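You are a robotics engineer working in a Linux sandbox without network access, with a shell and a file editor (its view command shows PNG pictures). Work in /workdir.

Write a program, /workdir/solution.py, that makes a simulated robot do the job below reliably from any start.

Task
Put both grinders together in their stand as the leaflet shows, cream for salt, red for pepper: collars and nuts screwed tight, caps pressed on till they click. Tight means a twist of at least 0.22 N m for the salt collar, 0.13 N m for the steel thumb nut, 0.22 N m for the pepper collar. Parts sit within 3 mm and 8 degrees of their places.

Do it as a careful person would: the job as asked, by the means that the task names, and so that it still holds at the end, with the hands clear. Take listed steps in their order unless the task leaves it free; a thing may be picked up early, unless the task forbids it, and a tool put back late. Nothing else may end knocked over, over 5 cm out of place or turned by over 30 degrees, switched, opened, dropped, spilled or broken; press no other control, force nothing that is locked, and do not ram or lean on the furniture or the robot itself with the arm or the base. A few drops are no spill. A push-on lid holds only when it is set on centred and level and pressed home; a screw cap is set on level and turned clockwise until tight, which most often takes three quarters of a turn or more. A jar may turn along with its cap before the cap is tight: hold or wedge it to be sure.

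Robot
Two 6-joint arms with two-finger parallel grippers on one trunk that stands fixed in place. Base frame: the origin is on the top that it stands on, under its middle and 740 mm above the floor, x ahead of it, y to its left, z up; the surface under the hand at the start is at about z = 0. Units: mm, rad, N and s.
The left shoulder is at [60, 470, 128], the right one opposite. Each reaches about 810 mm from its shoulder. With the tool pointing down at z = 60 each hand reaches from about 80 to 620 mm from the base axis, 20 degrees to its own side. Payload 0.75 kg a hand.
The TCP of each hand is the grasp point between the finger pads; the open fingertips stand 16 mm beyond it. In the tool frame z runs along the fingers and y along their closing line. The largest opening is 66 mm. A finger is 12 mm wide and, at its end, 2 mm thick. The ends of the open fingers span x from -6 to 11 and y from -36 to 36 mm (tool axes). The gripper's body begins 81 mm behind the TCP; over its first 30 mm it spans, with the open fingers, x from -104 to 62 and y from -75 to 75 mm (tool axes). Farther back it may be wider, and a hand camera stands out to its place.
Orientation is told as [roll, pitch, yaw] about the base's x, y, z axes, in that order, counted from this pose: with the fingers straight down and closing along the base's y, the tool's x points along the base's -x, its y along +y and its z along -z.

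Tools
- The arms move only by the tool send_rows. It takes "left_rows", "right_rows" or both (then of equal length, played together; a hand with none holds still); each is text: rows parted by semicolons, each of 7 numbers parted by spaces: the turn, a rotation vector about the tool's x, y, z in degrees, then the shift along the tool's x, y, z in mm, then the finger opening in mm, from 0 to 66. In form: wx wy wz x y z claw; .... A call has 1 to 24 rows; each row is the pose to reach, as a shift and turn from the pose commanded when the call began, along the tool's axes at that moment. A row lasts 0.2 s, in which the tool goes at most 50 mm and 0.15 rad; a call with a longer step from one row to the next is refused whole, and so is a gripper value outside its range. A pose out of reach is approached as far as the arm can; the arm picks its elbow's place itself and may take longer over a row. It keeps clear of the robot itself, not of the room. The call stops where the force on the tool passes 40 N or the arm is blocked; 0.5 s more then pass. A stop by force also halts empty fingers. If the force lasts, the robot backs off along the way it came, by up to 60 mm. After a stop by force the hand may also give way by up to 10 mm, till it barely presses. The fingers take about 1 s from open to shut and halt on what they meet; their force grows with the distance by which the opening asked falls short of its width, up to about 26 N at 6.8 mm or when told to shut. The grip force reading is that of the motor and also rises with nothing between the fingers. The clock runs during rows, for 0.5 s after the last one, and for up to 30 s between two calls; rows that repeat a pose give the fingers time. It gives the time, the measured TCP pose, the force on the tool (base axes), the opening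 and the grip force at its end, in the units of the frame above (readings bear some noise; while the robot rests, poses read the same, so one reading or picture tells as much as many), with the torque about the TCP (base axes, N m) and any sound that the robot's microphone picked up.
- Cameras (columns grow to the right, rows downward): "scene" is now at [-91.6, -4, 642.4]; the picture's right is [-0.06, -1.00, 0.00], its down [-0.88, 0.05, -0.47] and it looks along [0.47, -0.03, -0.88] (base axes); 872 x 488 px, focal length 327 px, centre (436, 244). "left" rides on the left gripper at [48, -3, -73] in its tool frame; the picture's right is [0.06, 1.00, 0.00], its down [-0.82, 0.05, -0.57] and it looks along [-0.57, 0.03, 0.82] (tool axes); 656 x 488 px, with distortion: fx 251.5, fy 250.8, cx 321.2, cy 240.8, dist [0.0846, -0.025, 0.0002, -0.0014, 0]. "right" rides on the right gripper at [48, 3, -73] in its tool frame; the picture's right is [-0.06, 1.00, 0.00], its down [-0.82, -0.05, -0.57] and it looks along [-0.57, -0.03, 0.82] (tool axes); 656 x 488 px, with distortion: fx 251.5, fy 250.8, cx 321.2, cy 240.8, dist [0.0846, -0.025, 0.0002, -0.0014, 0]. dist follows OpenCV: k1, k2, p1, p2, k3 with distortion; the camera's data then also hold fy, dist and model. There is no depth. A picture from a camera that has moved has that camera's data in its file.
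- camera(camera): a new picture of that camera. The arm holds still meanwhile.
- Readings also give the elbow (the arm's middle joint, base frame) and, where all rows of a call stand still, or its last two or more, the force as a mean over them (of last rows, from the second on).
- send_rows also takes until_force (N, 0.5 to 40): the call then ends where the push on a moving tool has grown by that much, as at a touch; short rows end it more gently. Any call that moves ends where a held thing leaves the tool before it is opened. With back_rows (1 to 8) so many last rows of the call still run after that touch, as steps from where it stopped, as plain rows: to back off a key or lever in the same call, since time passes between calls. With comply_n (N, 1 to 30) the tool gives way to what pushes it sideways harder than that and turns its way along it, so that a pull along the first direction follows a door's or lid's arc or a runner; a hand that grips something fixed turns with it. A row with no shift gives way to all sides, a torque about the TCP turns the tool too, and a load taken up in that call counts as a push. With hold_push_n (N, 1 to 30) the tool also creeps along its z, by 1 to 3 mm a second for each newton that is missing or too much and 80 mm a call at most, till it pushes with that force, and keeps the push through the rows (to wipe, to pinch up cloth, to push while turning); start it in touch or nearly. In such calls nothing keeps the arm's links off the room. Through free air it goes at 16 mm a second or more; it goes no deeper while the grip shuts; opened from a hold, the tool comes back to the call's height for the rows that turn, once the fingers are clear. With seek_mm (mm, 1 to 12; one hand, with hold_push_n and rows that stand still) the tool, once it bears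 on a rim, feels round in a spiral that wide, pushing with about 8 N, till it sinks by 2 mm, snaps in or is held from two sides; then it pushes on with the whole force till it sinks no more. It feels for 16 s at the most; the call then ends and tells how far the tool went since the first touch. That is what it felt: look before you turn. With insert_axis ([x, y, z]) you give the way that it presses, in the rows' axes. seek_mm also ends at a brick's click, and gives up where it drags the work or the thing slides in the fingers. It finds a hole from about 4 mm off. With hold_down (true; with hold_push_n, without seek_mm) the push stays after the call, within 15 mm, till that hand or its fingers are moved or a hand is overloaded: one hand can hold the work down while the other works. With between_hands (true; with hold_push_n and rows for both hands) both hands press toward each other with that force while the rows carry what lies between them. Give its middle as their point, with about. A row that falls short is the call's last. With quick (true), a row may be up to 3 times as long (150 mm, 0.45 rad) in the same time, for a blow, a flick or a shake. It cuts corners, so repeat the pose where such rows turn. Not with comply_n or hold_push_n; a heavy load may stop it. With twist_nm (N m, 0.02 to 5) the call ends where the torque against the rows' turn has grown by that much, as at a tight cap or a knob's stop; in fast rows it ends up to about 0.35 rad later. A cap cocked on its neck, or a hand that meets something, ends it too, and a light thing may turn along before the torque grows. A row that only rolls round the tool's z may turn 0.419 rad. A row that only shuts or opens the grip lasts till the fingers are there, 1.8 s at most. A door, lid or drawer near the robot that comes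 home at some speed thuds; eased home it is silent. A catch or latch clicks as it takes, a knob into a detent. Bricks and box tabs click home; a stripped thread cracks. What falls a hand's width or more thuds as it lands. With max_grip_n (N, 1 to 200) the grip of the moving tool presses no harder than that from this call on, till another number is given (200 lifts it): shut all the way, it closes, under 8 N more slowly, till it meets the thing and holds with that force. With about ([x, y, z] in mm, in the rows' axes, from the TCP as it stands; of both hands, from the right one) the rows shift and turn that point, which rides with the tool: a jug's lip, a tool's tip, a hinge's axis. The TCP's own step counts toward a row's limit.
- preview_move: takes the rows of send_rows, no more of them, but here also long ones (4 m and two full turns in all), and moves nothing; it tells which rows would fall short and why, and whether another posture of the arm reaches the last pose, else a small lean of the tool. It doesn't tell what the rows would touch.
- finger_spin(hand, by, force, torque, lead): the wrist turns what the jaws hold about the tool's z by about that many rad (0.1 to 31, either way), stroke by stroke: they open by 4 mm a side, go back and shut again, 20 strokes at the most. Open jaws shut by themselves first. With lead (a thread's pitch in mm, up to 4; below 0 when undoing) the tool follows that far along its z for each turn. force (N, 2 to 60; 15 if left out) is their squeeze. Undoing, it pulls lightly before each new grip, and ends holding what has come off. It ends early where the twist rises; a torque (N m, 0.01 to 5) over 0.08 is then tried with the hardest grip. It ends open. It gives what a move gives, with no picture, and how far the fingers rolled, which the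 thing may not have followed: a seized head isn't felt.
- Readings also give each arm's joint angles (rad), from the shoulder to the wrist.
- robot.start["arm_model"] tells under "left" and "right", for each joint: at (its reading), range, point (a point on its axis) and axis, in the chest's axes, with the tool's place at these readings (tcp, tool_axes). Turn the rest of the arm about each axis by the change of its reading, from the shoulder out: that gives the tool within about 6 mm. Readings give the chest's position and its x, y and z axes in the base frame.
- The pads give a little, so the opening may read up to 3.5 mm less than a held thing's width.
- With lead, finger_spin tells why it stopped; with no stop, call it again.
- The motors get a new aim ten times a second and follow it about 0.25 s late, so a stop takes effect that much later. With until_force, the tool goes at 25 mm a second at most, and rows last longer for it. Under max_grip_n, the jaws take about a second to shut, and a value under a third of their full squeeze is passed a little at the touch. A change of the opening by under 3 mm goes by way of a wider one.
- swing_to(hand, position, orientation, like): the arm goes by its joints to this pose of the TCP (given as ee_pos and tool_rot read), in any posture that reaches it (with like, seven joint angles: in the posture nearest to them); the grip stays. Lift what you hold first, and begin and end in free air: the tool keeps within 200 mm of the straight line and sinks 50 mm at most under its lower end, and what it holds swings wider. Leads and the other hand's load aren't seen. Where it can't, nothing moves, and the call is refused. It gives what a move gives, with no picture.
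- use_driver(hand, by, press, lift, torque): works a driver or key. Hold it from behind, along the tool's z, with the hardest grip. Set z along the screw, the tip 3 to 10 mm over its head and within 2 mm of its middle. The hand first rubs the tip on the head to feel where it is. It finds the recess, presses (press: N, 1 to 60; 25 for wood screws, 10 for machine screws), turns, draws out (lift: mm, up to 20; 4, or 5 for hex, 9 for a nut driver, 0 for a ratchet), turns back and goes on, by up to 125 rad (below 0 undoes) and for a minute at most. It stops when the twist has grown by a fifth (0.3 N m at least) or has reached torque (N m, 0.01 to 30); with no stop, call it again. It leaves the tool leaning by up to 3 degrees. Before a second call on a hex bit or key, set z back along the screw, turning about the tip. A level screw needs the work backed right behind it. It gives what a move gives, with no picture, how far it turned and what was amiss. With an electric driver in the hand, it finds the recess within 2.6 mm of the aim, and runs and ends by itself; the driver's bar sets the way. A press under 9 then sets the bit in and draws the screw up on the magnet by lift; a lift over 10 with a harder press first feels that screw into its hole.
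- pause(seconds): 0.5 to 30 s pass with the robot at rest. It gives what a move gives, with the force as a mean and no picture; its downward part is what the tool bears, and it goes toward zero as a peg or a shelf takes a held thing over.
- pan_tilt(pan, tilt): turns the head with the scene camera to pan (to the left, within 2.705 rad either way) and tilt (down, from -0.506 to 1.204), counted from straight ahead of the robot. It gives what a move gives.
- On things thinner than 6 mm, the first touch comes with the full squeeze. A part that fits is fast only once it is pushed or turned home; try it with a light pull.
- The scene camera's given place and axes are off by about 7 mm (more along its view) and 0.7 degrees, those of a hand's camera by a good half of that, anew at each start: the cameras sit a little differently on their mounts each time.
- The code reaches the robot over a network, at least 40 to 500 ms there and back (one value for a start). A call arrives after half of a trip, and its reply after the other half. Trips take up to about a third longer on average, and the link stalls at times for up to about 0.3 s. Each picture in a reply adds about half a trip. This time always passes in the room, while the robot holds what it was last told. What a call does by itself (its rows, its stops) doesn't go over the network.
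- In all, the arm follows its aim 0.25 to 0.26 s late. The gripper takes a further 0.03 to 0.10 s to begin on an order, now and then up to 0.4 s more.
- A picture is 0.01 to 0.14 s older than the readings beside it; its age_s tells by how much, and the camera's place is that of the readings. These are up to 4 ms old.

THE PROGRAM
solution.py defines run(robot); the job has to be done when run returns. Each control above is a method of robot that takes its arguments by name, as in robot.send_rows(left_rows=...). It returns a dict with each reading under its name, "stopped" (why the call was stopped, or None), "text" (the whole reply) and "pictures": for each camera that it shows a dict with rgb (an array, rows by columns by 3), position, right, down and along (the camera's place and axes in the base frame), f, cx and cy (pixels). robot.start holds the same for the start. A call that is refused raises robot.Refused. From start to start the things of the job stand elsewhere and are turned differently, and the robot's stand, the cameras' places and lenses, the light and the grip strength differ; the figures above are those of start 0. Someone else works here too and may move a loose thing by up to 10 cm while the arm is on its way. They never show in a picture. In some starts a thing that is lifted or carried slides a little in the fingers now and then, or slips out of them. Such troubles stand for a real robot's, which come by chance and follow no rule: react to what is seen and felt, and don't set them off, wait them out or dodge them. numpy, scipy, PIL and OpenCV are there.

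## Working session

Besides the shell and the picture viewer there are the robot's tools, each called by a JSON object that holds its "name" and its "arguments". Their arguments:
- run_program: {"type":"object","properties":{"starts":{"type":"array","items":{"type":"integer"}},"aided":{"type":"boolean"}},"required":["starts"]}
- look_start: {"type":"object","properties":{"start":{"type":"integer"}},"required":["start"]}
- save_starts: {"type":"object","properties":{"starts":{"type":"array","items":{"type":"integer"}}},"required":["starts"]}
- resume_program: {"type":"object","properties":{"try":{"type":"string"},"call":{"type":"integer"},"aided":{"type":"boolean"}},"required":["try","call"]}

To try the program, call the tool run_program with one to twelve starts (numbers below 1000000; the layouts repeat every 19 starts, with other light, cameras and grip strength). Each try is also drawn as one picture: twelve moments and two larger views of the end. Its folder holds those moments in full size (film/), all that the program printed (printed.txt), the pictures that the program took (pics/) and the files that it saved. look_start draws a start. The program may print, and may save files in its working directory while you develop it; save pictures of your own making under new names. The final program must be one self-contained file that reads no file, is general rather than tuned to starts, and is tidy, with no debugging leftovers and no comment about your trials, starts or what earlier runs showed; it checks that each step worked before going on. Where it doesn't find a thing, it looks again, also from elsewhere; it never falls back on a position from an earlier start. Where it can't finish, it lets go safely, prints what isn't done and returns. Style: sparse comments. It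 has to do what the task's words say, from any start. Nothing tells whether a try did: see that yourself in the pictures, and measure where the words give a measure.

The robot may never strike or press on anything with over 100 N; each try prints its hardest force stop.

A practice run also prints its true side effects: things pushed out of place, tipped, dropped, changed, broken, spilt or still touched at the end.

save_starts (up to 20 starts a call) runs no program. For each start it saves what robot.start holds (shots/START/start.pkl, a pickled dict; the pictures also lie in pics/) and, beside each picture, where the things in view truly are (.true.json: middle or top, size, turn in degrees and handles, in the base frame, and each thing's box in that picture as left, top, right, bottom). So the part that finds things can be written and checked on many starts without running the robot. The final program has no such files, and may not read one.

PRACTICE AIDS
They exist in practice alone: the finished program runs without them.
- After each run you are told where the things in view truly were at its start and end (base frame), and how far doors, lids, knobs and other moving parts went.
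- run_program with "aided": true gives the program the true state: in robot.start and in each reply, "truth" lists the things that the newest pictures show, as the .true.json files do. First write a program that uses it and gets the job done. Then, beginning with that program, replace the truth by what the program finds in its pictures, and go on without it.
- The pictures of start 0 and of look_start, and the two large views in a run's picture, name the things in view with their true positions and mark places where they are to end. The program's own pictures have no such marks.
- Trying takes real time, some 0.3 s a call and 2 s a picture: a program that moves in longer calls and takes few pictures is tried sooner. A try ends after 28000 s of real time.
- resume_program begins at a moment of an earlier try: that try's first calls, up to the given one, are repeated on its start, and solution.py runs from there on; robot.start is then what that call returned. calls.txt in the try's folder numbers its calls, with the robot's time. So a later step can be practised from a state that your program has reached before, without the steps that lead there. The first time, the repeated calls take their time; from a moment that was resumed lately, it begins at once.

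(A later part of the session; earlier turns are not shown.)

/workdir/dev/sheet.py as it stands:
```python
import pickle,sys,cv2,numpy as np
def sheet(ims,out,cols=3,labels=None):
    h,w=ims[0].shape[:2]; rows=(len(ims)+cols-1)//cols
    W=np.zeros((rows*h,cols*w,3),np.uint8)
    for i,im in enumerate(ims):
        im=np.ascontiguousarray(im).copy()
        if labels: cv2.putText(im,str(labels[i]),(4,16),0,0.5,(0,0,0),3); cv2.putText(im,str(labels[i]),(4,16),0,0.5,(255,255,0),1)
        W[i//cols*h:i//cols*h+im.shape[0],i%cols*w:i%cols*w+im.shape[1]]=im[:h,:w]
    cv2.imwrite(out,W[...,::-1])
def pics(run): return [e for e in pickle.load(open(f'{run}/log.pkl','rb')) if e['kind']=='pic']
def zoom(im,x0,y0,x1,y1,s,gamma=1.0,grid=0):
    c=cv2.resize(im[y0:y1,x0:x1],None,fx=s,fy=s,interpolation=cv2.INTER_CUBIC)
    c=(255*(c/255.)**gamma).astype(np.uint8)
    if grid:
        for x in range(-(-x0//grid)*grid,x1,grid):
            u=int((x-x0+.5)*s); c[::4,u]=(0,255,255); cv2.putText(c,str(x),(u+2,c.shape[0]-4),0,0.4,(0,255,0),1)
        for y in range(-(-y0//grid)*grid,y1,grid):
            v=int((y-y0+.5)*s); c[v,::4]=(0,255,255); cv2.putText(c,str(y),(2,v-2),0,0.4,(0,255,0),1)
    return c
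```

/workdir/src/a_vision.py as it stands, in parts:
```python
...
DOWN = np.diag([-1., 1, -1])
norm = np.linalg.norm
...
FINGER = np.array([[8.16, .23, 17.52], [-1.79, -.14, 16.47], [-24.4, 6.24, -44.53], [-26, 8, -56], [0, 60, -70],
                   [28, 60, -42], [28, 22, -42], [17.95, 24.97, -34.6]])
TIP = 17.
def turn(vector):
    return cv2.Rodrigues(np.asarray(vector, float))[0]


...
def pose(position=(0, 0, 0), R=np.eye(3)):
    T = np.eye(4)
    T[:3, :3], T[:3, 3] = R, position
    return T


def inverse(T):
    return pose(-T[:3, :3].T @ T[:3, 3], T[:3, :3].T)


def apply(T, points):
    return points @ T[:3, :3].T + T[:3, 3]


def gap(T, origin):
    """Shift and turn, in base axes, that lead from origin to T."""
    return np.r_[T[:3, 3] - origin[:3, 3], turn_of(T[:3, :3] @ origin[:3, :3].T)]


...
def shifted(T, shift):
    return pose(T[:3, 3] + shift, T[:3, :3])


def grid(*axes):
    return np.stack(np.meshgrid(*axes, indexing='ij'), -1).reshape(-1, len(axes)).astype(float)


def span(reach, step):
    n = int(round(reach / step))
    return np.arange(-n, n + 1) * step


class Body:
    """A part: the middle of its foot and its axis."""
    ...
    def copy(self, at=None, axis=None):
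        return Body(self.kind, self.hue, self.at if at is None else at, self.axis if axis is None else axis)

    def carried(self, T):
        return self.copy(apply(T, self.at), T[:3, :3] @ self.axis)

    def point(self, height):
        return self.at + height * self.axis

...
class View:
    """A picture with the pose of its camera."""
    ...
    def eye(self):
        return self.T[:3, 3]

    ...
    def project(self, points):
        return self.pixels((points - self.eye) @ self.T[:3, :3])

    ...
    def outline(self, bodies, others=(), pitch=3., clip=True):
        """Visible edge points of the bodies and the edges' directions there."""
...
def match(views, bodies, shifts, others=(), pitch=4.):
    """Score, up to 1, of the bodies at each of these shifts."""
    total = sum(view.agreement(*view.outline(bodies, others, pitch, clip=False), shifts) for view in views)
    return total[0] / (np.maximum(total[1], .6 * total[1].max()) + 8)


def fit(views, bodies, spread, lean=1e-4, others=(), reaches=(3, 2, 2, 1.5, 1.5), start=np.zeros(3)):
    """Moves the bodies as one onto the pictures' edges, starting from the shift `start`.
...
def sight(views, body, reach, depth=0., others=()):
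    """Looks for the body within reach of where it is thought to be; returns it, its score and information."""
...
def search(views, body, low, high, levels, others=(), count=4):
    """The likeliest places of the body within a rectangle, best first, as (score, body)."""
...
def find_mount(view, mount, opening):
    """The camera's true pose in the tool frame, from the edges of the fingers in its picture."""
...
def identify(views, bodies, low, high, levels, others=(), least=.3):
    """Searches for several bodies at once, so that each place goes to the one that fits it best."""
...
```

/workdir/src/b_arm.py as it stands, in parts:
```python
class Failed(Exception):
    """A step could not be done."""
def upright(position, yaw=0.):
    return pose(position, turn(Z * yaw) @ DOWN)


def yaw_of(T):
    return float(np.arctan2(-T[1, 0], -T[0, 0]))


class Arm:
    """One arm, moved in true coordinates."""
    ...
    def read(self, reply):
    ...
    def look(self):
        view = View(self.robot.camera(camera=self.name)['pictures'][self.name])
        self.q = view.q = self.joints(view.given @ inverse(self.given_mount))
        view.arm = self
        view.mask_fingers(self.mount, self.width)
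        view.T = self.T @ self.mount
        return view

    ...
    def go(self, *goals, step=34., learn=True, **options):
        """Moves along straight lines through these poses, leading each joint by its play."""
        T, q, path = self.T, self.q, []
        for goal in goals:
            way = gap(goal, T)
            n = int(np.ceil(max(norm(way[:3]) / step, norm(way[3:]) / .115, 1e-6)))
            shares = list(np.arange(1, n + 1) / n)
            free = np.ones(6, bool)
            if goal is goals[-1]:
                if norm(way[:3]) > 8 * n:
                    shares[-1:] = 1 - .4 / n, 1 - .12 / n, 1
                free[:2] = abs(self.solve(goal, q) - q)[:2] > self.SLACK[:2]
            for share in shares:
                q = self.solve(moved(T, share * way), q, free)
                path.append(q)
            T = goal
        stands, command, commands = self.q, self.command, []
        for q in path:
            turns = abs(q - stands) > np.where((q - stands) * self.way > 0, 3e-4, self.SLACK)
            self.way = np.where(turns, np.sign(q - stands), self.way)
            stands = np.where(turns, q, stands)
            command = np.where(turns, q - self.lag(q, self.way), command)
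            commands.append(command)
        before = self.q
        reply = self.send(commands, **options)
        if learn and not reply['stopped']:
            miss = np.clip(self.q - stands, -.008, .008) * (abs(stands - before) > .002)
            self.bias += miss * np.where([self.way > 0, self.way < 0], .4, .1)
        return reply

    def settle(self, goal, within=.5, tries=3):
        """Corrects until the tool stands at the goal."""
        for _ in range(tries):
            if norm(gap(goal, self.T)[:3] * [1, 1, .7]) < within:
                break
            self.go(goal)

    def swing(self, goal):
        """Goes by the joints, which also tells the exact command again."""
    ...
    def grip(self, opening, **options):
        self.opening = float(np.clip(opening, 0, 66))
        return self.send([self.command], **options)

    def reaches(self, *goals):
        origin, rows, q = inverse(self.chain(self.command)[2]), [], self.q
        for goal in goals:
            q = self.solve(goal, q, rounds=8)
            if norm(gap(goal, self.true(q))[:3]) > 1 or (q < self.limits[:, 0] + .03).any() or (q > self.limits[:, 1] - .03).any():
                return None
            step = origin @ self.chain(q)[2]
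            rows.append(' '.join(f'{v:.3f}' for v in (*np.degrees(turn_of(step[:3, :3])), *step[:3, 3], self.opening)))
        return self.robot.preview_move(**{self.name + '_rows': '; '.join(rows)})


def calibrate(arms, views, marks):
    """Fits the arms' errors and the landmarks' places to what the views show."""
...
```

View /workdir/pics/a.png

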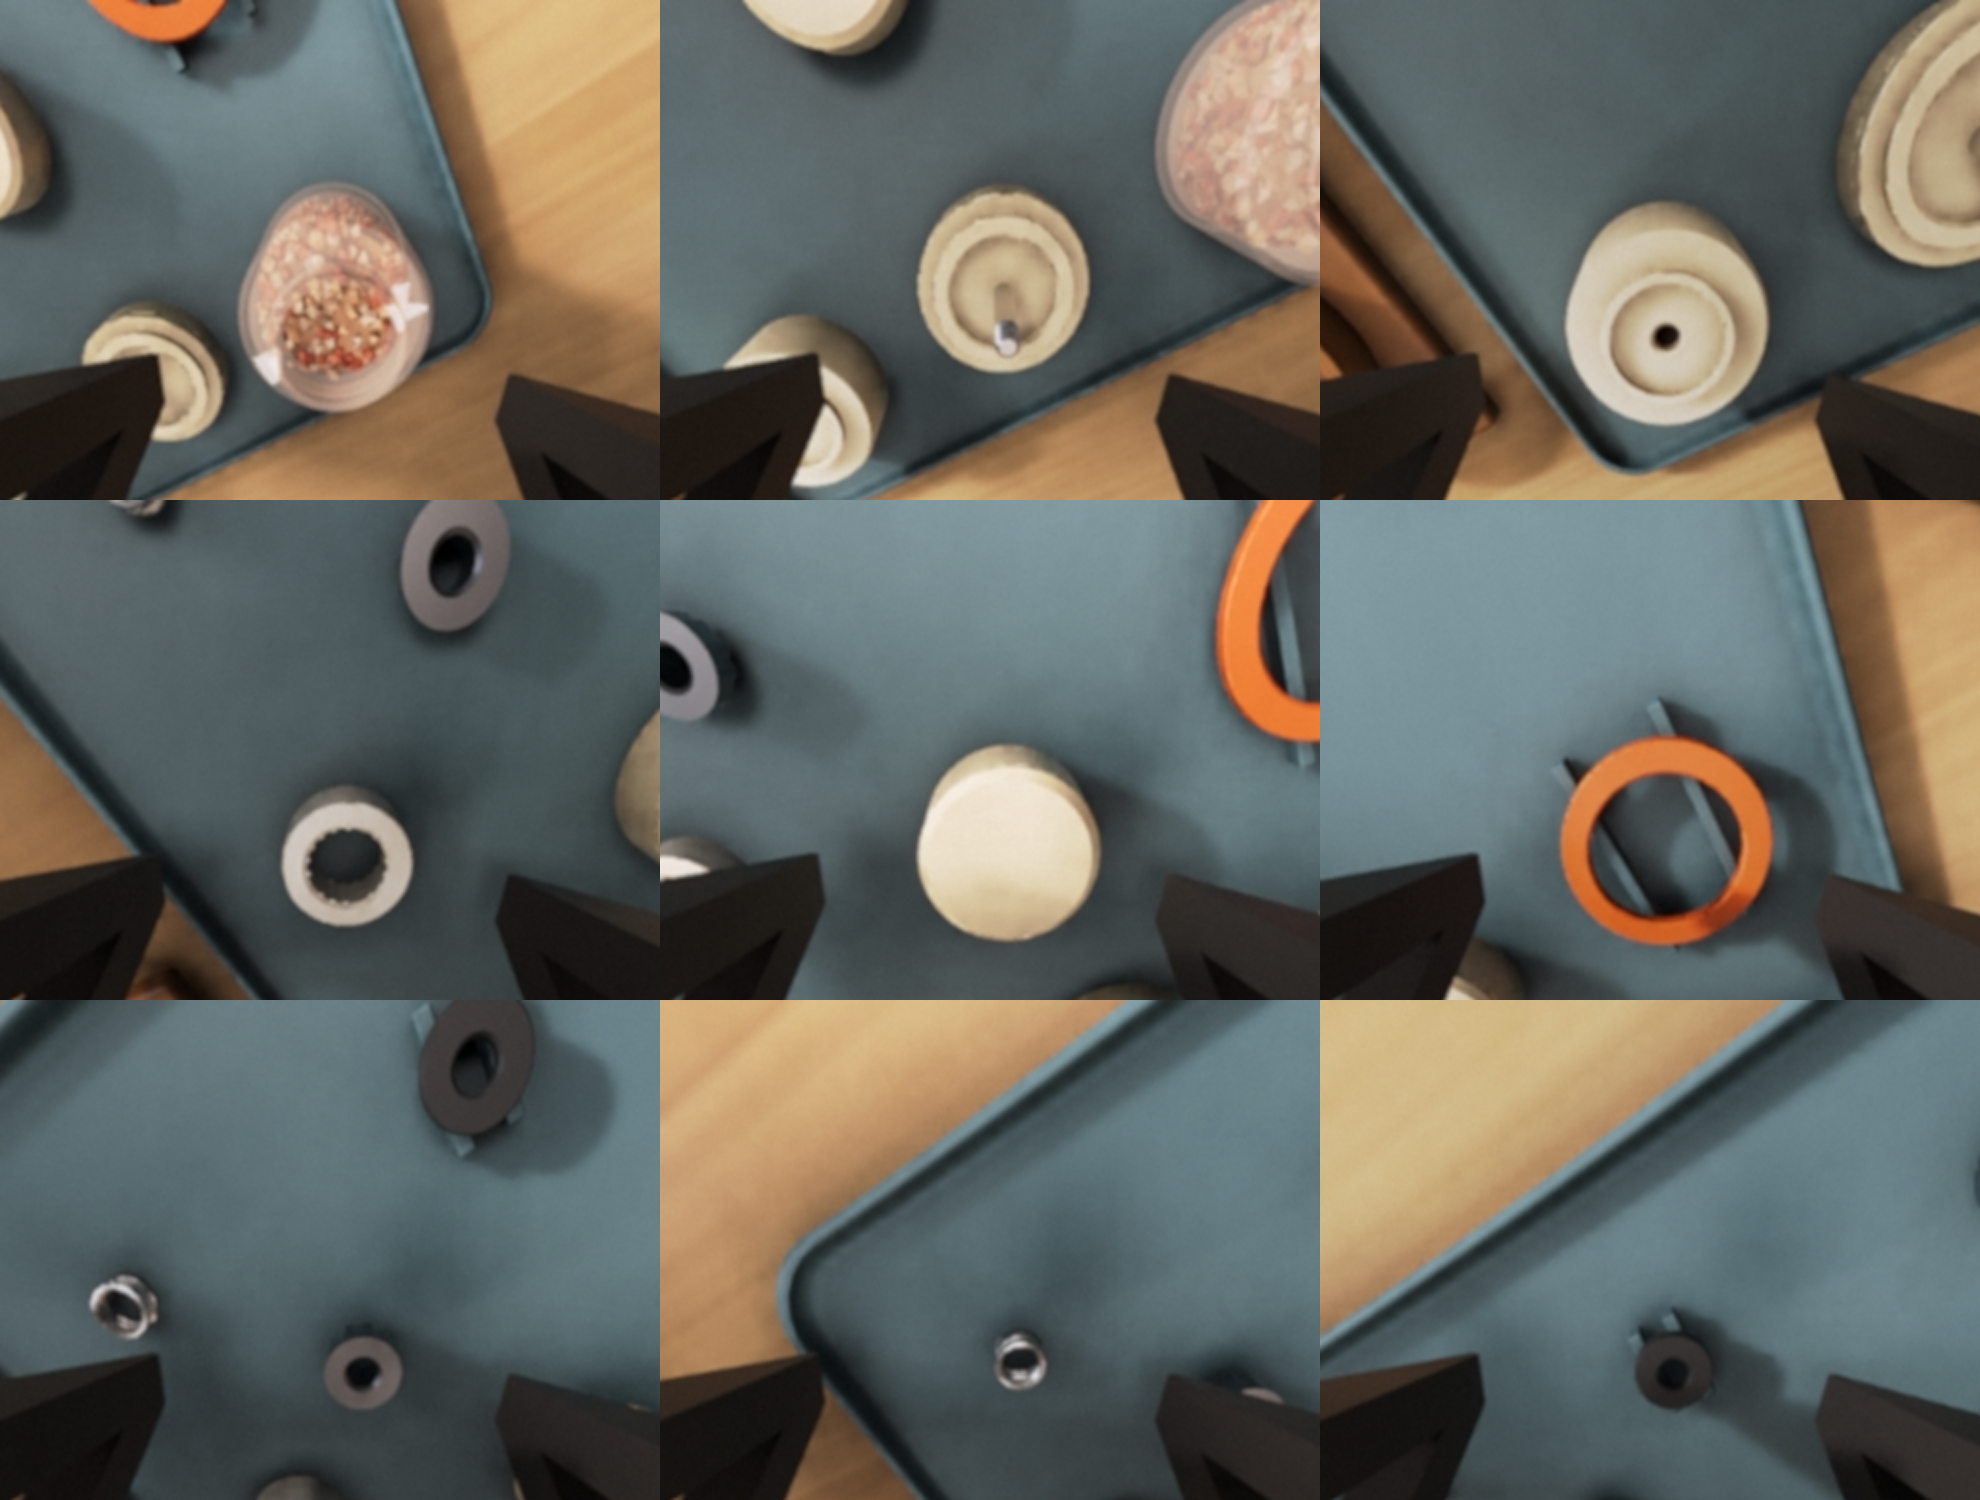

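```bash
cd /workdir && python3 - <<'E'
s=open('src/b_arm.py').read()
s=s.replace("""                return None
            step = origin""","""                return False
            step = origin""")
s=s.replace("""        return self.robot.preview_move(**{self.name + '_rows': '; '.join(rows)})
""","""        text = self.robot.preview_move(**{self.name + '_rows': '; '.join(rows)})['text']
        if 'fall short' in text: note('preview', goals[-1][:3, 3], yaw_of(goals[-1]), text[28:200])  # D
        return 'fall short' not in text
""")
s=s.replace("""        if learn and not""","""        note('  go', gap(self.T, goals[-1]) * [1, 1, 1, 57, 57, 57], 'dq', (self.q - stands) * 1e3, 'F', self.force, len(commands), reply['stopped'] or '')  # D
        if learn and not""")
open('src/b_arm.py','w').write(s)
E
cat > src/c_job.py <<'E'


ORDER = ['jar', 'seal', 'collar', 'spring', 'ring', 'cone', 'head', 'washer', 'nut', 'cap']
TRAY, RIBS, PLATE = 4., 11., 12.
# Height of the fingertips over a part's foot when it is held.
HOLD = dict(jar=44, seal=-.3, collar=4, spring=2, ring=6, cone=6, head=14, washer=-.3, nut=2.5, cap=6)
# Heights over the jar's foot: where a part's foot comes to rest, and where it first meets its guide.
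SEAT = dict(jar=0, seal=60, collar=64, spring=80, ring=80, cone=89, head=80, washer=110, nut=114, cap=110)
ENTRY = dict(jar=18, seal=78, collar=78, spring=125, ring=125, cone=125, head=125, washer=125, nut=125, cap=125)


class Grinder:
    """One set of parts with the arm that builds it."""

    def __init__(self, name, colour, arm):
        self.name, self.arm, self.well, self.stack = name, arm, None, []
        hues = dict(jar=name, seal='orange', collar=colour, head=colour, cap=colour)
        self.blank = {kind: Body(kind, hues.get(kind, 'grey')) for kind in ORDER}
        self.loose = {}

    def field(self):
        """Corners of this arm's half of the table."""
        return ((0, 20), (350, 440)) if self.arm.side > 0 else ((0, -440), (350, -20))


class Job:
    def __init__(self, robot):
        self.robot = robot
        self.grinders = [Grinder('salt', 'cream', Arm(robot, 'left')), Grinder('pepper', 'red', Arm(robot, 'right'))]

    def bodies(self, but=None):
        every = [body for g in self.grinders for body in (g.well, *g.stack, *g.loose.values())]
        return [body for body in every if body is not None and body is not but]

    def survey(self):
        arms = [g.arm for g in self.grinders]
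        for arm in arms:
            arm.swing(upright((200, 250 * arm.side, 220)))
        for arm in arms:
            arm.mount, found = find_mount(arm.look(), arm.given_mount, arm.width)
            note('mount', gap(arm.mount, arm.given_mount), found)  # D
        scene = View(self.robot.start['pictures']['scene'])
        wells = [body for _, body in search([scene], Body('well', 'wood'), (50, -200), (350, 200), [0])[:2]]
        for g, well in zip(self.grinders, sorted(wells, key=lambda body: -body.at[1])):
            g.well = well.copy(well.at * [1, 1, 0])
        for g in self.grinders:
            for _, body in identify([scene], [g.blank[k] for k in ('collar', 'head', 'seal', 'cap', 'ring')], *g.field(), [TRAY], wells):
                if body:
                    g.loose[body.kind] = body.copy([*body.at[:2], RIBS if body.kind == 'seal' else TRAY])
        views = []
        for g in self.grinders:
            arm, side = g.arm, g.arm.side
            tray = np.mean([body.at for body in g.loose.values()], 0) * [1, 1, 0]
            stand = g.well.at
            for at, yaw in ((tray + [40, 10 * side, 170], 0), (tray + [-80, 0, 140], 0), (tray + [-60, -10 * side, 150], -1.3),
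                            (stand + [0, -40 * side, 150], -1.2), (stand + [20, -20 * side, 100], -.3), (stand + [10, 0, 190], .3),
                            (tray + [10, -20 * side, 140], .7)):
                arm.go(upright(at, yaw * side))
                views.append(arm.look())
            arm.go(upright(tray + [0, 30 * side, 170]))
        misses = calibrate(arms, views, self.bodies())
        note('calibration', [(len(m), np.median(m).round(2), np.max(m).round(1)) for m in misses], [np.degrees(arm.error[:6]) for arm in arms])  # D
        for g in self.grinders:
            mine = [view for view in views if view.arm is g.arm and abs(view.eye[1]) > 130]
            for score, body in identify(mine, [g.blank[k] for k in ORDER if k not in g.loose], *g.field(), [TRAY, RIBS], self.bodies()):
                if body:
                    g.loose[body.kind] = body.copy([*body.at[:2], RIBS if body.kind in ('seal', 'washer') else TRAY])
                    note(body.kind, body.at, score)  # D
        for view in views: snap(view, self.bodies(), 'survey')  # D

    def over(self, arm, goal):
        """Waypoints to the goal that pass over whatever stands on the way."""
        T = arm.T
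        a, b = T[:3, 3], goal[:3, 3]
        below = TIP if arm.held is None else max(TIP, arm.held.at[2])
        top = 10.
        for body in self.bodies():
            share = np.clip((body.at - a)[:2] @ (b - a)[:2] / max((b - a)[:2] @ (b - a)[:2], 1), 0, 1)
            if norm((a + share * (b - a) - body.at)[:2]) < body.radius + 70:
                top = max(top, body.at[2] + body.height)
        level = top + below + 22
        first = [shifted(T, Z * (level - a[2]))] if a[2] < level - 5 else []
        last = [shifted(goal, Z * (level - b[2]))] if b[2] < level - 5 else []
        return [*first, *last, goal]

    def clearance(self, T, opening, part):
        """Least gap between the fingers at this pose and the things around the part."""
        corners = FINGER[[1, 2, 7, 0, 1]] + Y * (opening / 2 + 2)
        points = np.concatenate([np.linspace(a, b, 10) for a, b in zip(corners, corners[1:])])
        points = apply(T, np.r_[points, points * [1, -1, 1], grid([-20, 30], [-70, 70], [-78]), [[62, 0, -65]]])
        gaps = [np.maximum(norm((points - body.at)[:, :2], axis=1) - outer, points[:, 2] - body.at[2] - top).min()
                for body in self.bodies(part) for _, outer, _, top in body.tubes]
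        return min(gaps)

    def grasp(self, part, R):
        """Tool pose that has the part between the fingertips."""
        return pose(part.point(HOLD[part.kind]) - R @ [2, 0, TIP], R)

    def plan(self, arm, part, opening):
        options = []
        for yaw in np.radians(np.arange(-105, 106, 15)):
            for lean in (0, .2, .35):
                T = self.grasp(part, turn(Z * yaw) @ DOWN @ turn(Y * lean))
                options.append((abs(yaw) + 10 * lean + max(8 - self.clearance(T, opening, part), 0), len(options), T))
        for _, _, T in sorted(options)[:30]:
            if arm.reaches(shifted(T, Z * 70), T):
                return T[:3, :3]
        raise Failed(f'the {part.kind} is out of reach')

    def pick(self, g, kind):
        arm, part = g.arm, g.loose[kind]
        opening = min(2 * part.radius + 13, 66)
        R = self.plan(arm, part, opening)
        arm.opening = 66
        arm.go(*self.over(arm, shifted(self.grasp(part, R), Z * (part.height - HOLD[kind] + 25))))
        view = arm.look()
        seen, score, _ = sight([view], part, 10, .5, self.bodies(part))
        note('pick', g.name, kind, part.at, seen.at - part.at, score)  # D
        snap(view, [seen], 'over_' + kind)  # D
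        part = g.loose[kind] = seen.copy([*seen.at[:2], part.at[2]])
        goal = self.grasp(part, R)
        arm.opening = opening
        arm.go(shifted(goal, Z * 5))
        arm.go(goal)
        arm.settle(goal, .7)
        arm.grip(0)
        view = arm.look()
        seen, score, _ = sight([view], part, 5, .5, self.bodies(part))
        arm.held = seen.carried(inverse(arm.T))
        note('gripped', arm.width, seen.at - part.at, 'in hand', arm.held.at, arm.held.axis, score)  # D
        snap(view, [seen], 'grip_' + kind)  # D
        del g.loose[kind]

    def aim(self, arm, foot, yaw=0.):
        """Tool pose that holds the part upright with its foot here."""
        R = turn(Z * yaw) @ DOWN
        lean = np.cross(R @ arm.held.axis, Z)
        R = turn(lean) @ R
        return pose(foot - R @ arm.held.at, R)

    def inspect(self, g, tag):
        """Measures the held part and the grinder in one picture."""
        arm = g.arm
        view = arm.look()
        T, target = arm.T, g.stack or [g.well]
        part = arm.held.carried(T)
        (part,), held, _ = fit([view], [part], (1, .5, .7), .02)
        arm.held = part.carried(inverse(T))
        shifts = grid(span(5, .7), span(5, .7), [0])
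        start = shifts[np.argmax(match([view], target, shifts, [part]))]
        seen, found, _ = fit([view], target, (3, 3, .4), others=[part] + ([g.well] if g.stack else []), start=start)
        note('inspect', arm.width, 'in hand', arm.held.at, arm.held.axis, held, 'target', seen[0].at - target[0].at, found)  # D
        snap(view, [part, *seen], tag + '_' + part.kind)  # D
        if g.stack:
            g.stack = seen
        else:
            g.well = seen[0]

    def axis(self, g, height):
        return g.stack[0].point(height) if g.stack else g.well.point(PLATE + height)

    def place(self, g, kind):
        arm = g.arm
        arm.go(*self.over(arm, self.aim(arm, self.axis(g, ENTRY[kind] + 14))))
        self.inspect(g, 'hover')
        arm.go(self.aim(arm, self.axis(g, ENTRY[kind] + 7)))
        self.inspect(g, 'near')
        arm.go(self.aim(arm, self.axis(g, ENTRY[kind] + 3)))
        for height in np.r_[np.arange(ENTRY[kind] - 4, SEAT[kind], -8), SEAT[kind], SEAT[kind] - 3]:
            arm.go(self.aim(arm, self.axis(g, height)), learn=False)
            foot = apply(arm.T, arm.held.at)[2] - self.axis(g, 0)[2]
            note('foot at', foot, 'for', height)  # D
            if foot > height + 3:
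                break
        self.inspect(g, 'down')

    def release(self, g):
        arm = g.arm
        part = arm.held.carried(arm.T)
        arm.grip(arm.width + 6)
        arm.held = None
        arm.go(shifted(arm.T, Z * 25))
        arm.opening = 66
        arm.go(upright(self.axis(g, max(ENTRY[part.kind], SEAT[part.kind] + part.height) + 35)))
        self.check(g, part.copy(self.axis(g, SEAT[part.kind]), Z))

    def check(self, g, part):
        view = g.arm.look()
        shifts = grid(span(3, 1), span(3, 1), span(10, 1))
        start = shifts[np.argmax(match([view], [part], shifts, g.stack))]
        (seen,), score, _ = fit([view], [part], (2, 2, 6), others=g.stack, start=start)
        note('check', part.kind, seen.at - self.axis(g, 0), score)  # D
        snap(view, [seen], 'check_' + part.kind, g.stack)  # D
        g.stack.append(seen.copy([*seen.at[:2], part.at[2]]))

    def park(self, g):
        g.arm.go(*self.over(g.arm, upright((190, 240 * g.arm.side, 150))))
E
cat > dev/tail.py <<'E'


# ---- practice harness ----
import pickle as _pk, time as _tm, glob as _gl, os as _os
np.set_printoptions(precision=1,suppress=True,linewidth=200,floatmode='fixed')
_S=dict(t=0.,n=0)
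def _f(x):
    if isinstance(x,(float,np.floating)): return f'{x:.2f}'
    if isinstance(x,np.ndarray) and x.size==3 and abs(norm(x)-1)<1e-6: return 'ax'+str(np.degrees(x[:2]))
    return str(x)
def note(*a):
    with open('notes.txt','a') as f: f.write(f"{_S['t']:.0f} "+' '.join(map(_f,a))+'\n')
def snap(view,bodies,tag,others=()):
    _S['n']+=1; _os.makedirs('snap',exist_ok=True); name=f"snap/{_S['t']:06.1f}_{_S['n']%100:02d}_{view.arm.name[0] if hasattr(view,'arm') else 's'}_{tag}"
    d={k:v for k,v in view.__dict__.items() if k not in('image','flow','mask','arm')}
    if hasattr(view,'arm'): d['mount']=view.arm.mount
    _pk.dump(dict(view=d,mask=cv2.imencode('.png',view.mask)[1],bodies=[(b.kind,b.hue,b.at,b.axis) for b in bodies],others=[(b.kind,b.hue,b.at,b.axis) for b in others]),open(name+'.pkl','wb'))
class _Proxy:
    def __init__(s,r): s._r=r; s.start=r.start; s.Refused=r.Refused
    def __getattr__(s,k):
        f=getattr(s._r,k)
        def g(**kw):
            r=f(**kw)
            if 'time' in r: _S['t']=r['time']
            _S['last']=r
            snd=[l for l in r.get('text','').split('\n') if 'sound' in l or 'hear' in l]
            if snd: note('SOUND',snd)
            return r
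        return g
class _P(_pk.Pickler):
    def persistent_id(s,o):
        if isinstance(o,_Proxy): return 'robot'
        if isinstance(o,type) and globals().get(o.__name__) is o and o.__name__ in('Job','Grinder','Arm','Body','View'): return o.__name__
    def reducer_override(s,o):
        if type(o).__name__ in('Job','Grinder','Arm','Body','View'): return (object.__new__.__call__ and _new_of,(type(o),),o.__dict__)
        return NotImplemented
import copyreg as _cr
_new_of=_cr.__newobj__
class _U(_pk.Unpickler):
    def persistent_load(s,k): return _S['robot'] if k=='robot' else globals()[k]
def checkpoint(job,tag):
    for g in job.grinders: g.arm.angles=g.arm.angles
    with open(f"ck_{_S['t']:.1f}_{tag}.pkl",'wb') as f: _P(f).dump(job)
    print(f"ck {_S['t']:.1f} {tag}",end='; ')
def resumed(robot):
    _S['robot']=r=_Proxy(robot); _S['t']=robot.start.get('time',-1)
    if _S['t']==0: return r,None
    job=_U(open(open('/workdir/dev/resume.txt').read().strip(),'rb')).load()
    for g in job.grinders:
        for b in job.bodies()+list(g.blank.values())+[g.arm.held]*(g.arm.held is not None): b.__init__(b.kind,b.hue,b.at,b.axis)
    return r,job
E
cat > dev/x1.py <<'E'
def run(robot):
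    robot,job=resumed(robot); t=_tm.process_time()
    job=Job(robot); job.survey(); job.grinders[1].arm.grip(66); checkpoint(job,'survey'); print('cpu',_tm.process_time()-t)
    for kind in ('jar','seal'):
        for g in job.grinders:
            job.pick(g,kind); job.place(g,kind); job.release(g); job.park(g); checkpoint(job,g.name+kind)
    g=job.grinders[0]; job.pick(g,'collar'); job.place(g,'collar'); g.arm.grip(0); checkpoint(job,'collar_down')
E
cat > dev/build.sh <<'E'
#!/bin/bash
cd /workdir
(echo "import os; os.environ['OPENBLAS_NUM_THREADS']='1'"; cat src/a_vision.py src/b_arm.py src/c_job.py dev/tail.py dev/$1.py) > solution.py
python3 -m py_compile solution.py
E
cat > dev/sn.py <<'E'
import sys,glob,json,os; sys.path.insert(0,'/workdir/dev'); os.chdir('/workdir')
from tv import *
_C={}
def picture(run,given):
    if run not in _C: _C[run]=[(f,json.load(open(f))) for f in sorted(glob.glob(run+'/pics/*.json')) if 'true' not in f]
    f,j=min(_C[run],key=lambda x:norm(np.array(x[1]['position'])-given[:3,3])+100*norm(np.array(x[1]['along'])-given[:3,2]))
    return dict(j,rgb=cv2.imread(f[:-5]+'.png')[...,::-1].copy())
def load(f):
    d=pickle.load(open(f,'rb')); p=picture(f.split('/snap/')[0],d['view']['given']); v=View(p); v.raw=p['rgb']; v.__dict__.update(d['view']); v.mask=cv2.imdecode(d['mask'],0); v.name=os.path.basename(f)[:-4]
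    return v,[Body(*b) for b in d['bodies']],[Body(*b) for b in d['others']]
def tile(v,B,O=(),size=480,dots=True):
    uv=np.concatenate([v.project(v.outline([b],clip=False)[0]) for b in B]) if B else np.array([[150,0],[500,350]]); uv=np.clip(uv,0,[655,400])
    c=(uv.min(0)+uv.max(0))/2; w=max((uv.max(0)-uv.min(0)).max()*1.15+20,90); s=size/w
    M=np.array([[-s,0,size/2+s*c[0]],[0,-s,size/2+s*c[1]]]); im=cv2.warpAffine(v.raw,M,(size,size),flags=cv2.INTER_CUBIC)
    im=(255*(im/255.)**.8).astype(np.uint8)
    for i,b in enumerate(B*dots):
        for u in v.project(v.outline([b],[o for o in list(B)+list(O) if o is not b],pitch=4)[0]): cv2.circle(im,tuple((M@[*u,1]).round().astype(int)),1,(0,255,0) if i==0 else (0,255,255),-1)
    return im
if __name__=='__main__':
    run=glob.glob(f'runs/{sys.argv[1]}*')[0]; F=sorted({f for p in sys.argv[2].split(',') for f in glob.glob(f'{run}/snap/*{p}*.pkl')})
    if len(sys.argv)>3: F=F[slice(*[int(x) if x else None for x in sys.argv[3].split(':')])]
    L=[load(f) for f in F[:20]]; cols=4 if len(L)<=12 else 5
    sheet([tile(*x,size=1600//cols,dots='nodots' not in sys.argv) for x in L],'pics/a.png',cols,[x[0].name for x in L]); print(len(F))
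E
chmod +x dev/build.sh; python3 - <<'E'
s=open('/workdir/dev/tail.py').read()
s=s.replace("""    def reducer_override(s,o):
        if type(o).__name__ in('Job','Grinder','Arm','Body','View'): return (object.__new__.__call__ and _new_of,(type(o),),o.__dict__)
        return NotImplemented
import copyreg as _cr
_new_of=_cr.__newobj__
""","")
s=s.replace("    for g in job.grinders: g.arm.angles=g.arm.angles\n","")
open('/workdir/dev/tail.py','w').write(s)
E
dev/build.sh x1; cat runs/006_start9/pics/219_right.json
```

```text
{"position": [186.6, -217.0, 117.1], "right": [-0.9984, 0.0329, 0.0474], "down": [0.0462, -0.0392, 0.9982], "along": [0.0347, 0.9987, 0.0376], "f": 251.5, "cx": 321.2, "cy": 240.8, "fy": 250.8, "dist": [0.0846, -0.025, 0.0002, -0.0014, 0], "model": "radial", "age_s": 0.045}
```

{"name": "run_program", "arguments": {"starts": [9,1,17]}}

```text
start 9: the program ran to its end; ended at 250 s after 149 calls; force stops 5, the hardest at 52 N; side effects: none; picture: runs/007_start9/film.png
truly, at the start (base frame, mm): grinder stand middle [200.0, -4.0, 15.0], turned -91.0 degrees; rock salt jar middle [250.0, 318.0, 43.0], turned -90.0 degrees; jar seal middle [155.0, 318.0, 13.0], turned -90.0 degrees; burr spring middle [65.0, 160.0, 9.0], turned -90.0 degrees; ring burr middle [140.0, 160.0, 11.0], turned -90.0 degrees; cone burr middle [102.0, 200.0, 11.0], turned -90.0 degrees; salt twist head middle [250.0, 162.0, 21.0], turned -90.0 degrees; nylon washer middle [65.0, 240.0, 13.0], turned -90.0 degrees; peppercorn jar middle [250.0, -358.0, 43.0], turned -90.0 degrees; jar seal middle [155.0, -358.0, 13.0], turned -90.0 degrees; burr spring middle [65.0, -200.0, 9.0], turned -90.0 degrees; ring burr middle [140.0, -200.0,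 11.0], turned -90.0 degrees; cone burr middle [102.0, -240.0, 11.0], turned -90.0 degrees; pepper twist head middle [250.0, -202.0, 21.0], turned -90.0 degrees; nylon washer middle [65.0, -280.0, 13.0], turned -90.0 degrees; salt collar middle [250.0, 240.0, 34.0], turned -90.0 degrees
truly, at the end (base frame, mm): grinder stand middle [200.0, -4.0, 15.0], turned -92.0 degrees; rock salt jar middle [193.0, 41.0, 54.0], turned -72.0 degrees; jar seal middle [203.0, 49.0, 78.0], turned -81.0 degrees; burr spring middle [65.0, 160.0, 9.0], turned -90.0 degrees; ring burr middle [140.0, 160.0, 11.0], turned -90.0 degrees; cone burr middle [102.0, 200.0, 11.0], turned -90.0 degrees; salt twist head middle [250.0, 162.0, 21.0], turned -90.0 degrees; nylon washer middle [65.0, 240.0, 13.0], turned -90.0 degrees; peppercorn jar middle [207.0, -55.0, 51.0], turned -89.0 degrees; jar seal middle [208.0, -56.0, 76.0], turned -135.0 degrees; burr spring middle [65.0, -200.0, 9.0], turned -90.0 degrees; ring burr middle [140.0, -200.0, 11.0], turned -90.0 degrees; cone burr middle [102.0, -240.0, 11.0], turned -90.0 degrees; pepper twist head middle [250.0, -202.0, 21.0], turned -90.0 degrees; nylon washer middle [65.0, -280.0, 13.0], turned -90.0 degrees; salt collar middle [261.0, 288.0, 34.0], turned -82.0 degrees
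ck 78.8 survey; cpu 18.302275838
ck 110.9 saltjar; ck 143.7 pepperjar; ck 177.1 saltseal; ck 217.9 pepperseal; ck 249.4 collar_down;

start 1: the program ran to its end; ended at 166 s after 147 calls; force stops 0; side effects: gr salt collar is still touched; picture: runs/007_start1/film.png
truly, at the start (base frame, mm): grinder stand middle [204.0, -29.0, 15.0], turned -79.0 degrees; rock salt jar middle [250.0, 318.0, 43.0], turned -90.0 degrees; jar seal middle [155.0, 318.0, 13.0], turned -90.0 degrees; burr spring middle [65.0, 160.0, 9.0], turned -90.0 degrees; ring burr middle [140.0, 160.0, 11.0], turned -90.0 degrees; cone burr middle [102.0, 200.0, 11.0], turned -90.0 degrees; salt twist head middle [250.0, 162.0, 21.0], turned -90.0 degrees; nylon washer middle [65.0, 240.0, 13.0], turned -90.0 degrees; peppercorn jar middle [250.0, -358.0, 43.0], turned -90.0 degrees; jar seal middle [155.0, -358.0, 13.0], turned -90.0 degrees; burr spring middle [65.0, -200.0, 9.0], turned -90.0 degrees; ring burr middle [140.0, -200.0, 11.0], turned -90.0 degrees; cone burr middle [102.0, -240.0, 11.0], turned -90.0 degrees; pepper twist head middle [250.0, -202.0, 21.0], turned -90.0 degrees; nylon washer middle [65.0, -280.0, 13.0], turned -90.0 degrees; salt collar middle [250.0, 240.0, 34.0], turned -90.0 degrees
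truly, at the end (base frame, mm): grinder stand middle [130.0, -8.0, 15.0], turned -80.0 degrees; rock salt jar middle [206.0, 27.0, 39.0], turned -90.0 degrees; jar seal middle [177.0, 207.0, 18.0], turned -88.0 degrees; burr spring middle [65.0, 160.0, 9.0], turned -90.0 degrees; ring burr middle [140.0, 160.0, 11.0], turned -90.0 degrees; cone burr middle [102.0, 200.0, 11.0], turned -90.0 degrees; salt twist head middle [250.0, 162.0, 21.0], turned -90.0 degrees; nylon washer middle [65.0, 240.0, 13.0], turned -90.0 degrees; peppercorn jar middle [230.0, -75.0, 39.0], turned -90.0 degrees; jar seal middle [230.0, -75.0, 73.0], turned -122.0 degrees; burr spring middle [65.0, -200.0, 9.0], turned -90.0 degrees; ring burr middle [140.0, -200.0, 11.0], turned -90.0 degrees; cone burr middle [102.0, -240.0, 11.0], turned -90.0 degrees; pepper twist head middle [250.0, -202.0, 21.0], turned -90.0 degrees; nylon washer middle [65.0, -280.0, 13.0], turned -90.0 degrees; salt collar middle [206.0, 27.0, 102.0], turned -75.0 degrees
ck 60.5 survey; cpu 19.386359396
ck 82.2 saltjar; ck 104.5 pepperjar; ck 123.5 saltseal; ck 147.9 pepperseal; ck 166.1 collar_down;

start 17: the program ran to its end; ended at 172 s after 141 calls; force stops 0; side effects: gr salt collar is still touched; picture: runs/007_start17/film.png
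truly, at the start (base frame, mm): grinder stand middle [233.0, -36.0, 15.0], turned -89.0 degrees; rock salt jar middle [250.0, 318.0, 43.0], turned -90.0 degrees; jar seal middle [155.0, 318.0, 13.0], turned -90.0 degrees; burr spring middle [65.0, 160.0, 9.0], turned -90.0 degrees; ring burr middle [140.0, 160.0, 11.0], turned -90.0 degrees; cone burr middle [102.0, 200.0, 11.0], turned -90.0 degrees; salt twist head middle [250.0, 162.0, 21.0], turned -90.0 degrees; nylon washer middle [65.0, 240.0, 13.0], turned -90.0 degrees; peppercorn jar middle [250.0, -358.0, 43.0], turned -90.0 degrees; jar seal middle [155.0, -358.0, 13.0], turned -90.0 degrees; burr spring middle [65.0, -200.0, 9.0], turned -90.0 degrees; ring burr middle [140.0, -200.0, 11.0], turned -90.0 degrees; cone burr middle [102.0, -240.0, 11.0], turned -90.0 degrees; pepper twist head middle [250.0, -202.0, 21.0], turned -90.0 degrees; nylon washer middle [65.0, -280.0, 13.0], turned -90.0 degrees; salt collar middle [250.0, 240.0, 34.0], turned -90.0 degrees
truly, at the end (base frame, mm): grinder stand middle [233.0, -36.0, 15.0], turned -89.0 degrees; rock salt jar middle [83.0, -43.0, 26.0], turned 8.0 degrees; jar seal middle [240.0, 14.0, 14.0], turned -89.0 degrees; burr spring middle [65.0, 160.0, 9.0], turned -90.0 degrees; ring burr middle [140.0, 160.0, 11.0], turned -90.0 degrees; cone burr middle [102.0, 200.0, 11.0], turned -90.0 degrees; salt twist head middle [250.0, 162.0, 21.0], turned -90.0 degrees; nylon washer middle [65.0, 240.0, 13.0], turned -90.0 degrees; peppercorn jar middle [224.0, -87.0, 54.0], turned -94.0 degrees; jar seal middle [278.0, -94.0, 37.0], turned -101.0 degrees; burr spring middle [63.0, -205.0, 9.0], turned -88.0 degrees; ring burr middle [137.0, -203.0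, 11.0], turned -88.0 degrees; cone burr middle [100.0, -244.0, 11.0], turned -88.0 degrees; pepper twist head middle [248.0, -203.0, 21.0], turned -89.0 degrees; nylon washer middle [64.0, -285.0, 13.0], turned -88.0 degrees; salt collar middle [242.0, 12.0, 106.0], turned -75.0 degrees
ck 62.3 survey; cpu 19.540450925000002
ck 83.4 saltjar; ck 104.9 pepperjar; ck 129.6 saltseal; ck 154.2 pepperseal; ck 171.7 collar_down;
```

```bash
cd /workdir; cut -c1-175 runs/007_start9/notes.txt | sed -n '1,2p;19,95p'
```

```text
4 mount [-3.6 -1.5 -1.2 -0.0  0.0 -0.0] 1.00
4 mount [-1.6  3.5  3.2 -0.0 -0.0  0.0] 0.98
63 calibration [(27, np.float64(0.67), np.float64(2.0)), (25, np.float64(0.61), np.float64(9.2))] [array([ 0.2, -0.3, -0.2, -0.4, -0.8,  1.7]), array([-0.5, -0.2,  0.5,  1.4, 
63 jar [253.5 319.2   3.9] 0.66
63 spring [ 68.9 162.2   4.6] 0.48
63 cone [105.6 201.4   4.0] 0.89
63 washer [ 68.7 241.0  10.6] 0.70
63 nut [ 68.7 318.6   4.0] 0.68
63 jar [ 252.8 -356.2    4.5] 0.80
63 spring [  67.8 -196.8    4.2] 0.52
63 cone [ 105.0 -238.1    3.6] 0.88
63 washer [  67.9 -278.2   11.4] 0.62
63 nut [  67.9 -355.7    4.9] 0.71
82   go [-0.3  0.6 -2.3  0.1  0.2  0.2] dq [-1.7  4.0  4.7  0.9 -4.3  1.6] F [ 0.3 -0.7  0.1] 5 
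82 pick salt jar [253.5 319.2   4.0] [ 0.2 -0.0 -0.4] 0.65
84   go [0.1 0.5 0.7 0.1 0.1 0.1] dq [-0.1 -0.4 -2.5 -2.4  5.7  3.5] F [-0.3  0.1  0.8] 4 
85   go [-0.6 -0.0 -0.2 -0.1  0.4  0.0] dq [-0.2  1.6 -0.8  2.9  3.5 -1.7] F [0.5 0.4 1.7] 1 
88 gripped 51.10 [ 0.2  0.9 -0.4] in hand [ 0.3  0.3 60.2] ax[ 0.2 -0.2] 0.70
93   go [-1.1 -1.2  0.7 -0.3  0.1 -0.0] dq [ 1.2 -1.3 -0.4  4.9 -3.1 -1.8] F [-0.1 -1.3 -0.6] 16 
93 inspect 51.10 in hand [ 0.2  0.1 60.3] ax[ 0.3 -0.0] 0.55 target [ 5.1 -1.5 -0.0] 0.26
95   go [ 1.6 -1.5  1.4 -0.6 -0.2 -0.2] dq [-2.2 -2.0 -1.6  0.5 -7.3 -5.2] F [-1.9  2.1 -1.6] 3 
95 inspect 51.10 in hand [ 0.3  0.2 60.3] ax[ 0.2 -0.1] 0.60 target [ 1.3  2.7 -0.1] 0.35
98   go [-0.1  1.3 -3.8  0.3 -0.1 -0.2] dq [-1.1  3.5  8.0  0.3 -6.4 -1.1] F [ 0.7 -1.4  4.2] 1 
99   go [-0.1  0.9  3.0  0.2 -0.1 -0.1] dq [-0.0 -4.3 -3.6 -1.4 10.4  1.7] F [-1.3  2.7 12.6] 1 
99 foot at 16.97 for 14
100   go [-0.3  0.8 10.5 -0.2 -0.2  0.1] dq [  0.1 -17.3  -9.6  -0.4  22.1   2.8] F [-2.4  5.7 18.3] 3 
100 foot at 16.49 for 6
100 inspect 51.10 in hand [-0.3  0.6 60.0] ax[ 1.0 -0.6] 0.58 target [ 0.3 -0.9  0.0] 0.41
106   go [ 0.1 -0.6 -1.9  0.0 -0.0 -0.1] dq [ 0.4  3.4  1.2 -0.3 -4.6 -0.7] F [ 0.1 -0.4 -1.9] 3 
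107   go [ 0.2 -0.2  0.1 -0.1  0.2 -0.0] dq [-0.6  0.5 -1.1  0.9  0.2 -1.4] F [-0.5 -0.4 -1.5] 3 
107 check jar [-2.7  2.4 -5.8] 0.27
111   go [-0.1  0.7  1.4 -0.1 -0.0 -0.0] dq [-1.2 -4.6 -0.6  0.3  3.5 -2.0] F [ 0.8 -2.4  1.0] 8 
114   go [ 0.1 -0.1 -2.0 -0.2  0.2  0.0] dq [ 1.2  6.2  2.3 -2.2 -3.8  1.6] F [ 0.2 -0.8  1.1] 5 
114 pick pepper jar [ 252.8 -356.2    4.0] [ 0.2 -0.4  0.0] 0.75
116   go [ 0.8 -1.7 -0.5 -0.1  0.3 -0.2] dq [-10.1   4.5  -2.0   2.2   3.1  -7.9] F [-0.7 -0.3  1.3] 4 
118   go [-0.1 -0.3 -0.2  0.1 -0.1 -0.2] dq [-1.9 -2.5  3.1  1.2 -3.6  0.2] F [0.0 0.0 1.2] 1 
120 gripped 50.90 [-0.4 -0.1  0.1] in hand [ 1.9 -0.1 59.6] ax[-0.0  0.1] 0.76
125   go [ 0.3 -0.4  1.0  0.1 -0.1 -0.1] dq [-0.8 -3.1  1.2 -0.3  0.0  1.5] F [ 1.0  0.9 -0.6] 16 
125 inspect 50.90 in hand [ 1.8 -0.4 59.6] ax[-0.0  0.4] 0.59 target [ 0.2 -0.5 -0.0] 0.44
127   go [-1.0 -0.7  0.0  0.1 -0.1 -0.1] dq [ 0.8 -0.3  0.4  0.9  3.9 -0.6] F [-0.3  0.3  0.1] 1 
127 inspect 50.90 in hand [ 1.8 -0.4 59.6] ax[0.0 0.3] 0.60 target [ 0.6 -0.4  0.2] 0.52
129   go [ 1.8 -0.2  2.3  0.1 -0.0  0.1] dq [-4.2 -2.5 -4.3  0.6  4.7 -5.3] F [-0.9 -1.8 -2.3] 1 
131   go [-0.8  0.8  0.6  0.1  0.1  0.2] dq [ 1.3 -0.1 -2.0  1.9  0.8 -3.0] F [ 0.4 -0.1 -0.2] 3 
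131 foot at 14.63 for 14
132   go [-0.4  0.6 -1.1  0.3 -0.1  0.1] dq [  0.1  -1.1   5.7   2.5 -10.9  -2.5] F [ 0.0 -0.3 -0.8] 3 
132 foot at 4.93 for 6
134   go [-0.7 -0.3  0.6  0.4 -0.2  0.1] dq [ 0.4 -7.1  9.0  2.1 -9.6 -1.7] F [0.7 0.7 0.0] 1 
134 foot at 0.63 for 0
135   go [-0.4  0.6  3.1  0.1 -0.1  0.1] dq [ 0.2 -4.2 -4.5  2.2  6.1 -2.1] F [-0.7 -3.6  0.8] 1 
135 foot at 0.12 for -3
135 inspect 50.90 in hand [ 1.6 -0.5 59.6] ax[0.1 0.5] 0.64 target [-0.1  0.6 -0.0] 0.50
139   go [ 0.2  1.1 -0.7 -0.4  0.1 -0.0] dq [  0.3   8.9 -11.3   0.2   9.6   0.4] F [-0.4 -0.4 -1.6] 3 
140   go [ 1.2 -0.4 -0.6  0.2 -0.1  0.0] dq [-0.4 -1.8  4.7 -5.2 -6.4 -2.1] F [ 0.3  0.7 -1.7] 3 
140 check jar [-0.3  0.9 -0.7] 0.61
144   go [-0.5  0.3  0.9  0.3  0.3  0.0] dq [-3.8 -2.2 -1.1  7.9  1.3 -6.2] F [1.0 2.3 1.3] 8 
147   go [ 0.8  1.4 -0.1  0.2  0.0  0.1] dq [-6.5  0.1  0.4 -1.7  3.0 -3.6] F [ 0.1 -0.4  2.0] 7 
147 pick salt seal [158.0 318.4  11.0] [0.4 0.6 0.3] 0.70
149   go [-0.8  0.4 -1.1  0.3  0.1  0.1] dq [ 6.7  4.5  1.1 -4.8 -0.6 11.1] F [ 0.2 -0.8  1.3] 3 
150   go [-0.7  0.3 -0.8  0.3  0.1  0.1] dq [ 4.1  4.0  0.3 -2.2  0.7  6.7] F [0.8 0.3 1.6] 1 
152   go [-0.6 -0.1  0.1 -0.1 -0.0 -0.3] dq [ 2.4 -2.9  1.4  0.6 -0.6 -3.7] F [-0.7 -2.6 -0.4] 1 
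154 gripped 46.30 [-0.2  0.1  0.2] in hand [ 1.1 -0.1 17.5] ax[-0.1 -0.5] 0.64
158   go [0.5 1.2 0.3 0.1 0.0 0.3] dq [-2.2 -2.1  2.2  0.2  1.8  2.2] F [ 0.2  2.1 -0.2] 13 
158 inspect 46.30 in hand [ 1.1 -0.3 17.6] ax[ 0.6 -0.6] 0.64 target [-4.0  0.1  0.0] 0.24
161   go [ 0.9 -1.6  3.1 -0.3 -0.0  0.3] dq [ -1.4  -0.4 -10.0   1.5   4.8  -1.2] F [ 0.8  0.1 -0.4] 3 
161 inspect 46.30 in hand [ 1.1 -0.3 17.7] ax[ 0.8 -0.8] 0.64 target [-5.2 -1.1 -0.5] 0.34
163   go [-0.6 -1.4  1.7 -0.2 -0.2  0.3] dq [ 3.4 -1.0 -4.5 -2.4  0.5  8.6] F [ 0.9 -0.6  0.5] 3 
165   go [-1.1 -0.5  1.3 -0.2 -0.1 -0.3] dq [ 2.9 -3.6  0.9 -0.6 -1.3 -1.6] F [0.0 0.0 3.2] 3 
165 foot at 75.34 for 74
167   go [-0.5 -2.2  6.7 -0.9 -0.3 -0.1] dq [ -0.7 -11.0  -6.0   7.6   0.8  -5.5] F [-0.3 -0.4  8.3] 3 
167 foot at 72.68 for 66
167 inspect 46.30 in hand [ 0.8 -0.1 19.3] ax[-1.6  0.0] 0.48 target [ 4.3 -0.1 -0.1] 0.38
172   go [ 0.7 -0.6 -1.8  0.3  0.0 -0.1] dq [-0.3  8.1 -6.3 -1.5  4.1 -1.2] F [ 0.5 -0.7 -2.1] 3 
174   go [ 0.3  0.6  2.0 -0.3  0.1  0.1] dq [-1.1 -5.9  2.1  0.1 -0.4  0.5] F [-1.0  2.7 -0.2] 1 
174 check seal [-2.8 -1.9 59.4] 0.30
177   go [-0.2  0.3  0.4 -0.0 -0.0  0.0] dq [ 0.2 -2.1  0.5 -0.1  0.7  0.5] F [ 0.3 -2.3 -0.1] 8 
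177 preview [ 159.6 -356.4   27.7] -0.00  row 2 (row 2: the arm would meet the robot's body; short by 67.0 mm and 0.0 rad; no clear posture reaches the last pose from here)
177 preview [ 159.5 -356.9   27.7] -0.26  row 1, 2 (row 1: the arm would meet the robot's body; short by 4.0 mm and 0.0 rad; no clear posture reaches the last pose from here)
177 preview [ 159.5 -355.8   27.7] 0.26  row 2 (row 2: the arm would meet the robot's body; short by 42.0 mm and 0.0 rad; no clear posture reaches the last pose from here; it 
177 preview [ 159.3 -357.4   27.7] -0.52  row 1, 2 (row 1: the arm would meet the robot's body; short by 6.0 mm and 0.017 rad; no clear posture reaches the last pose from here
```

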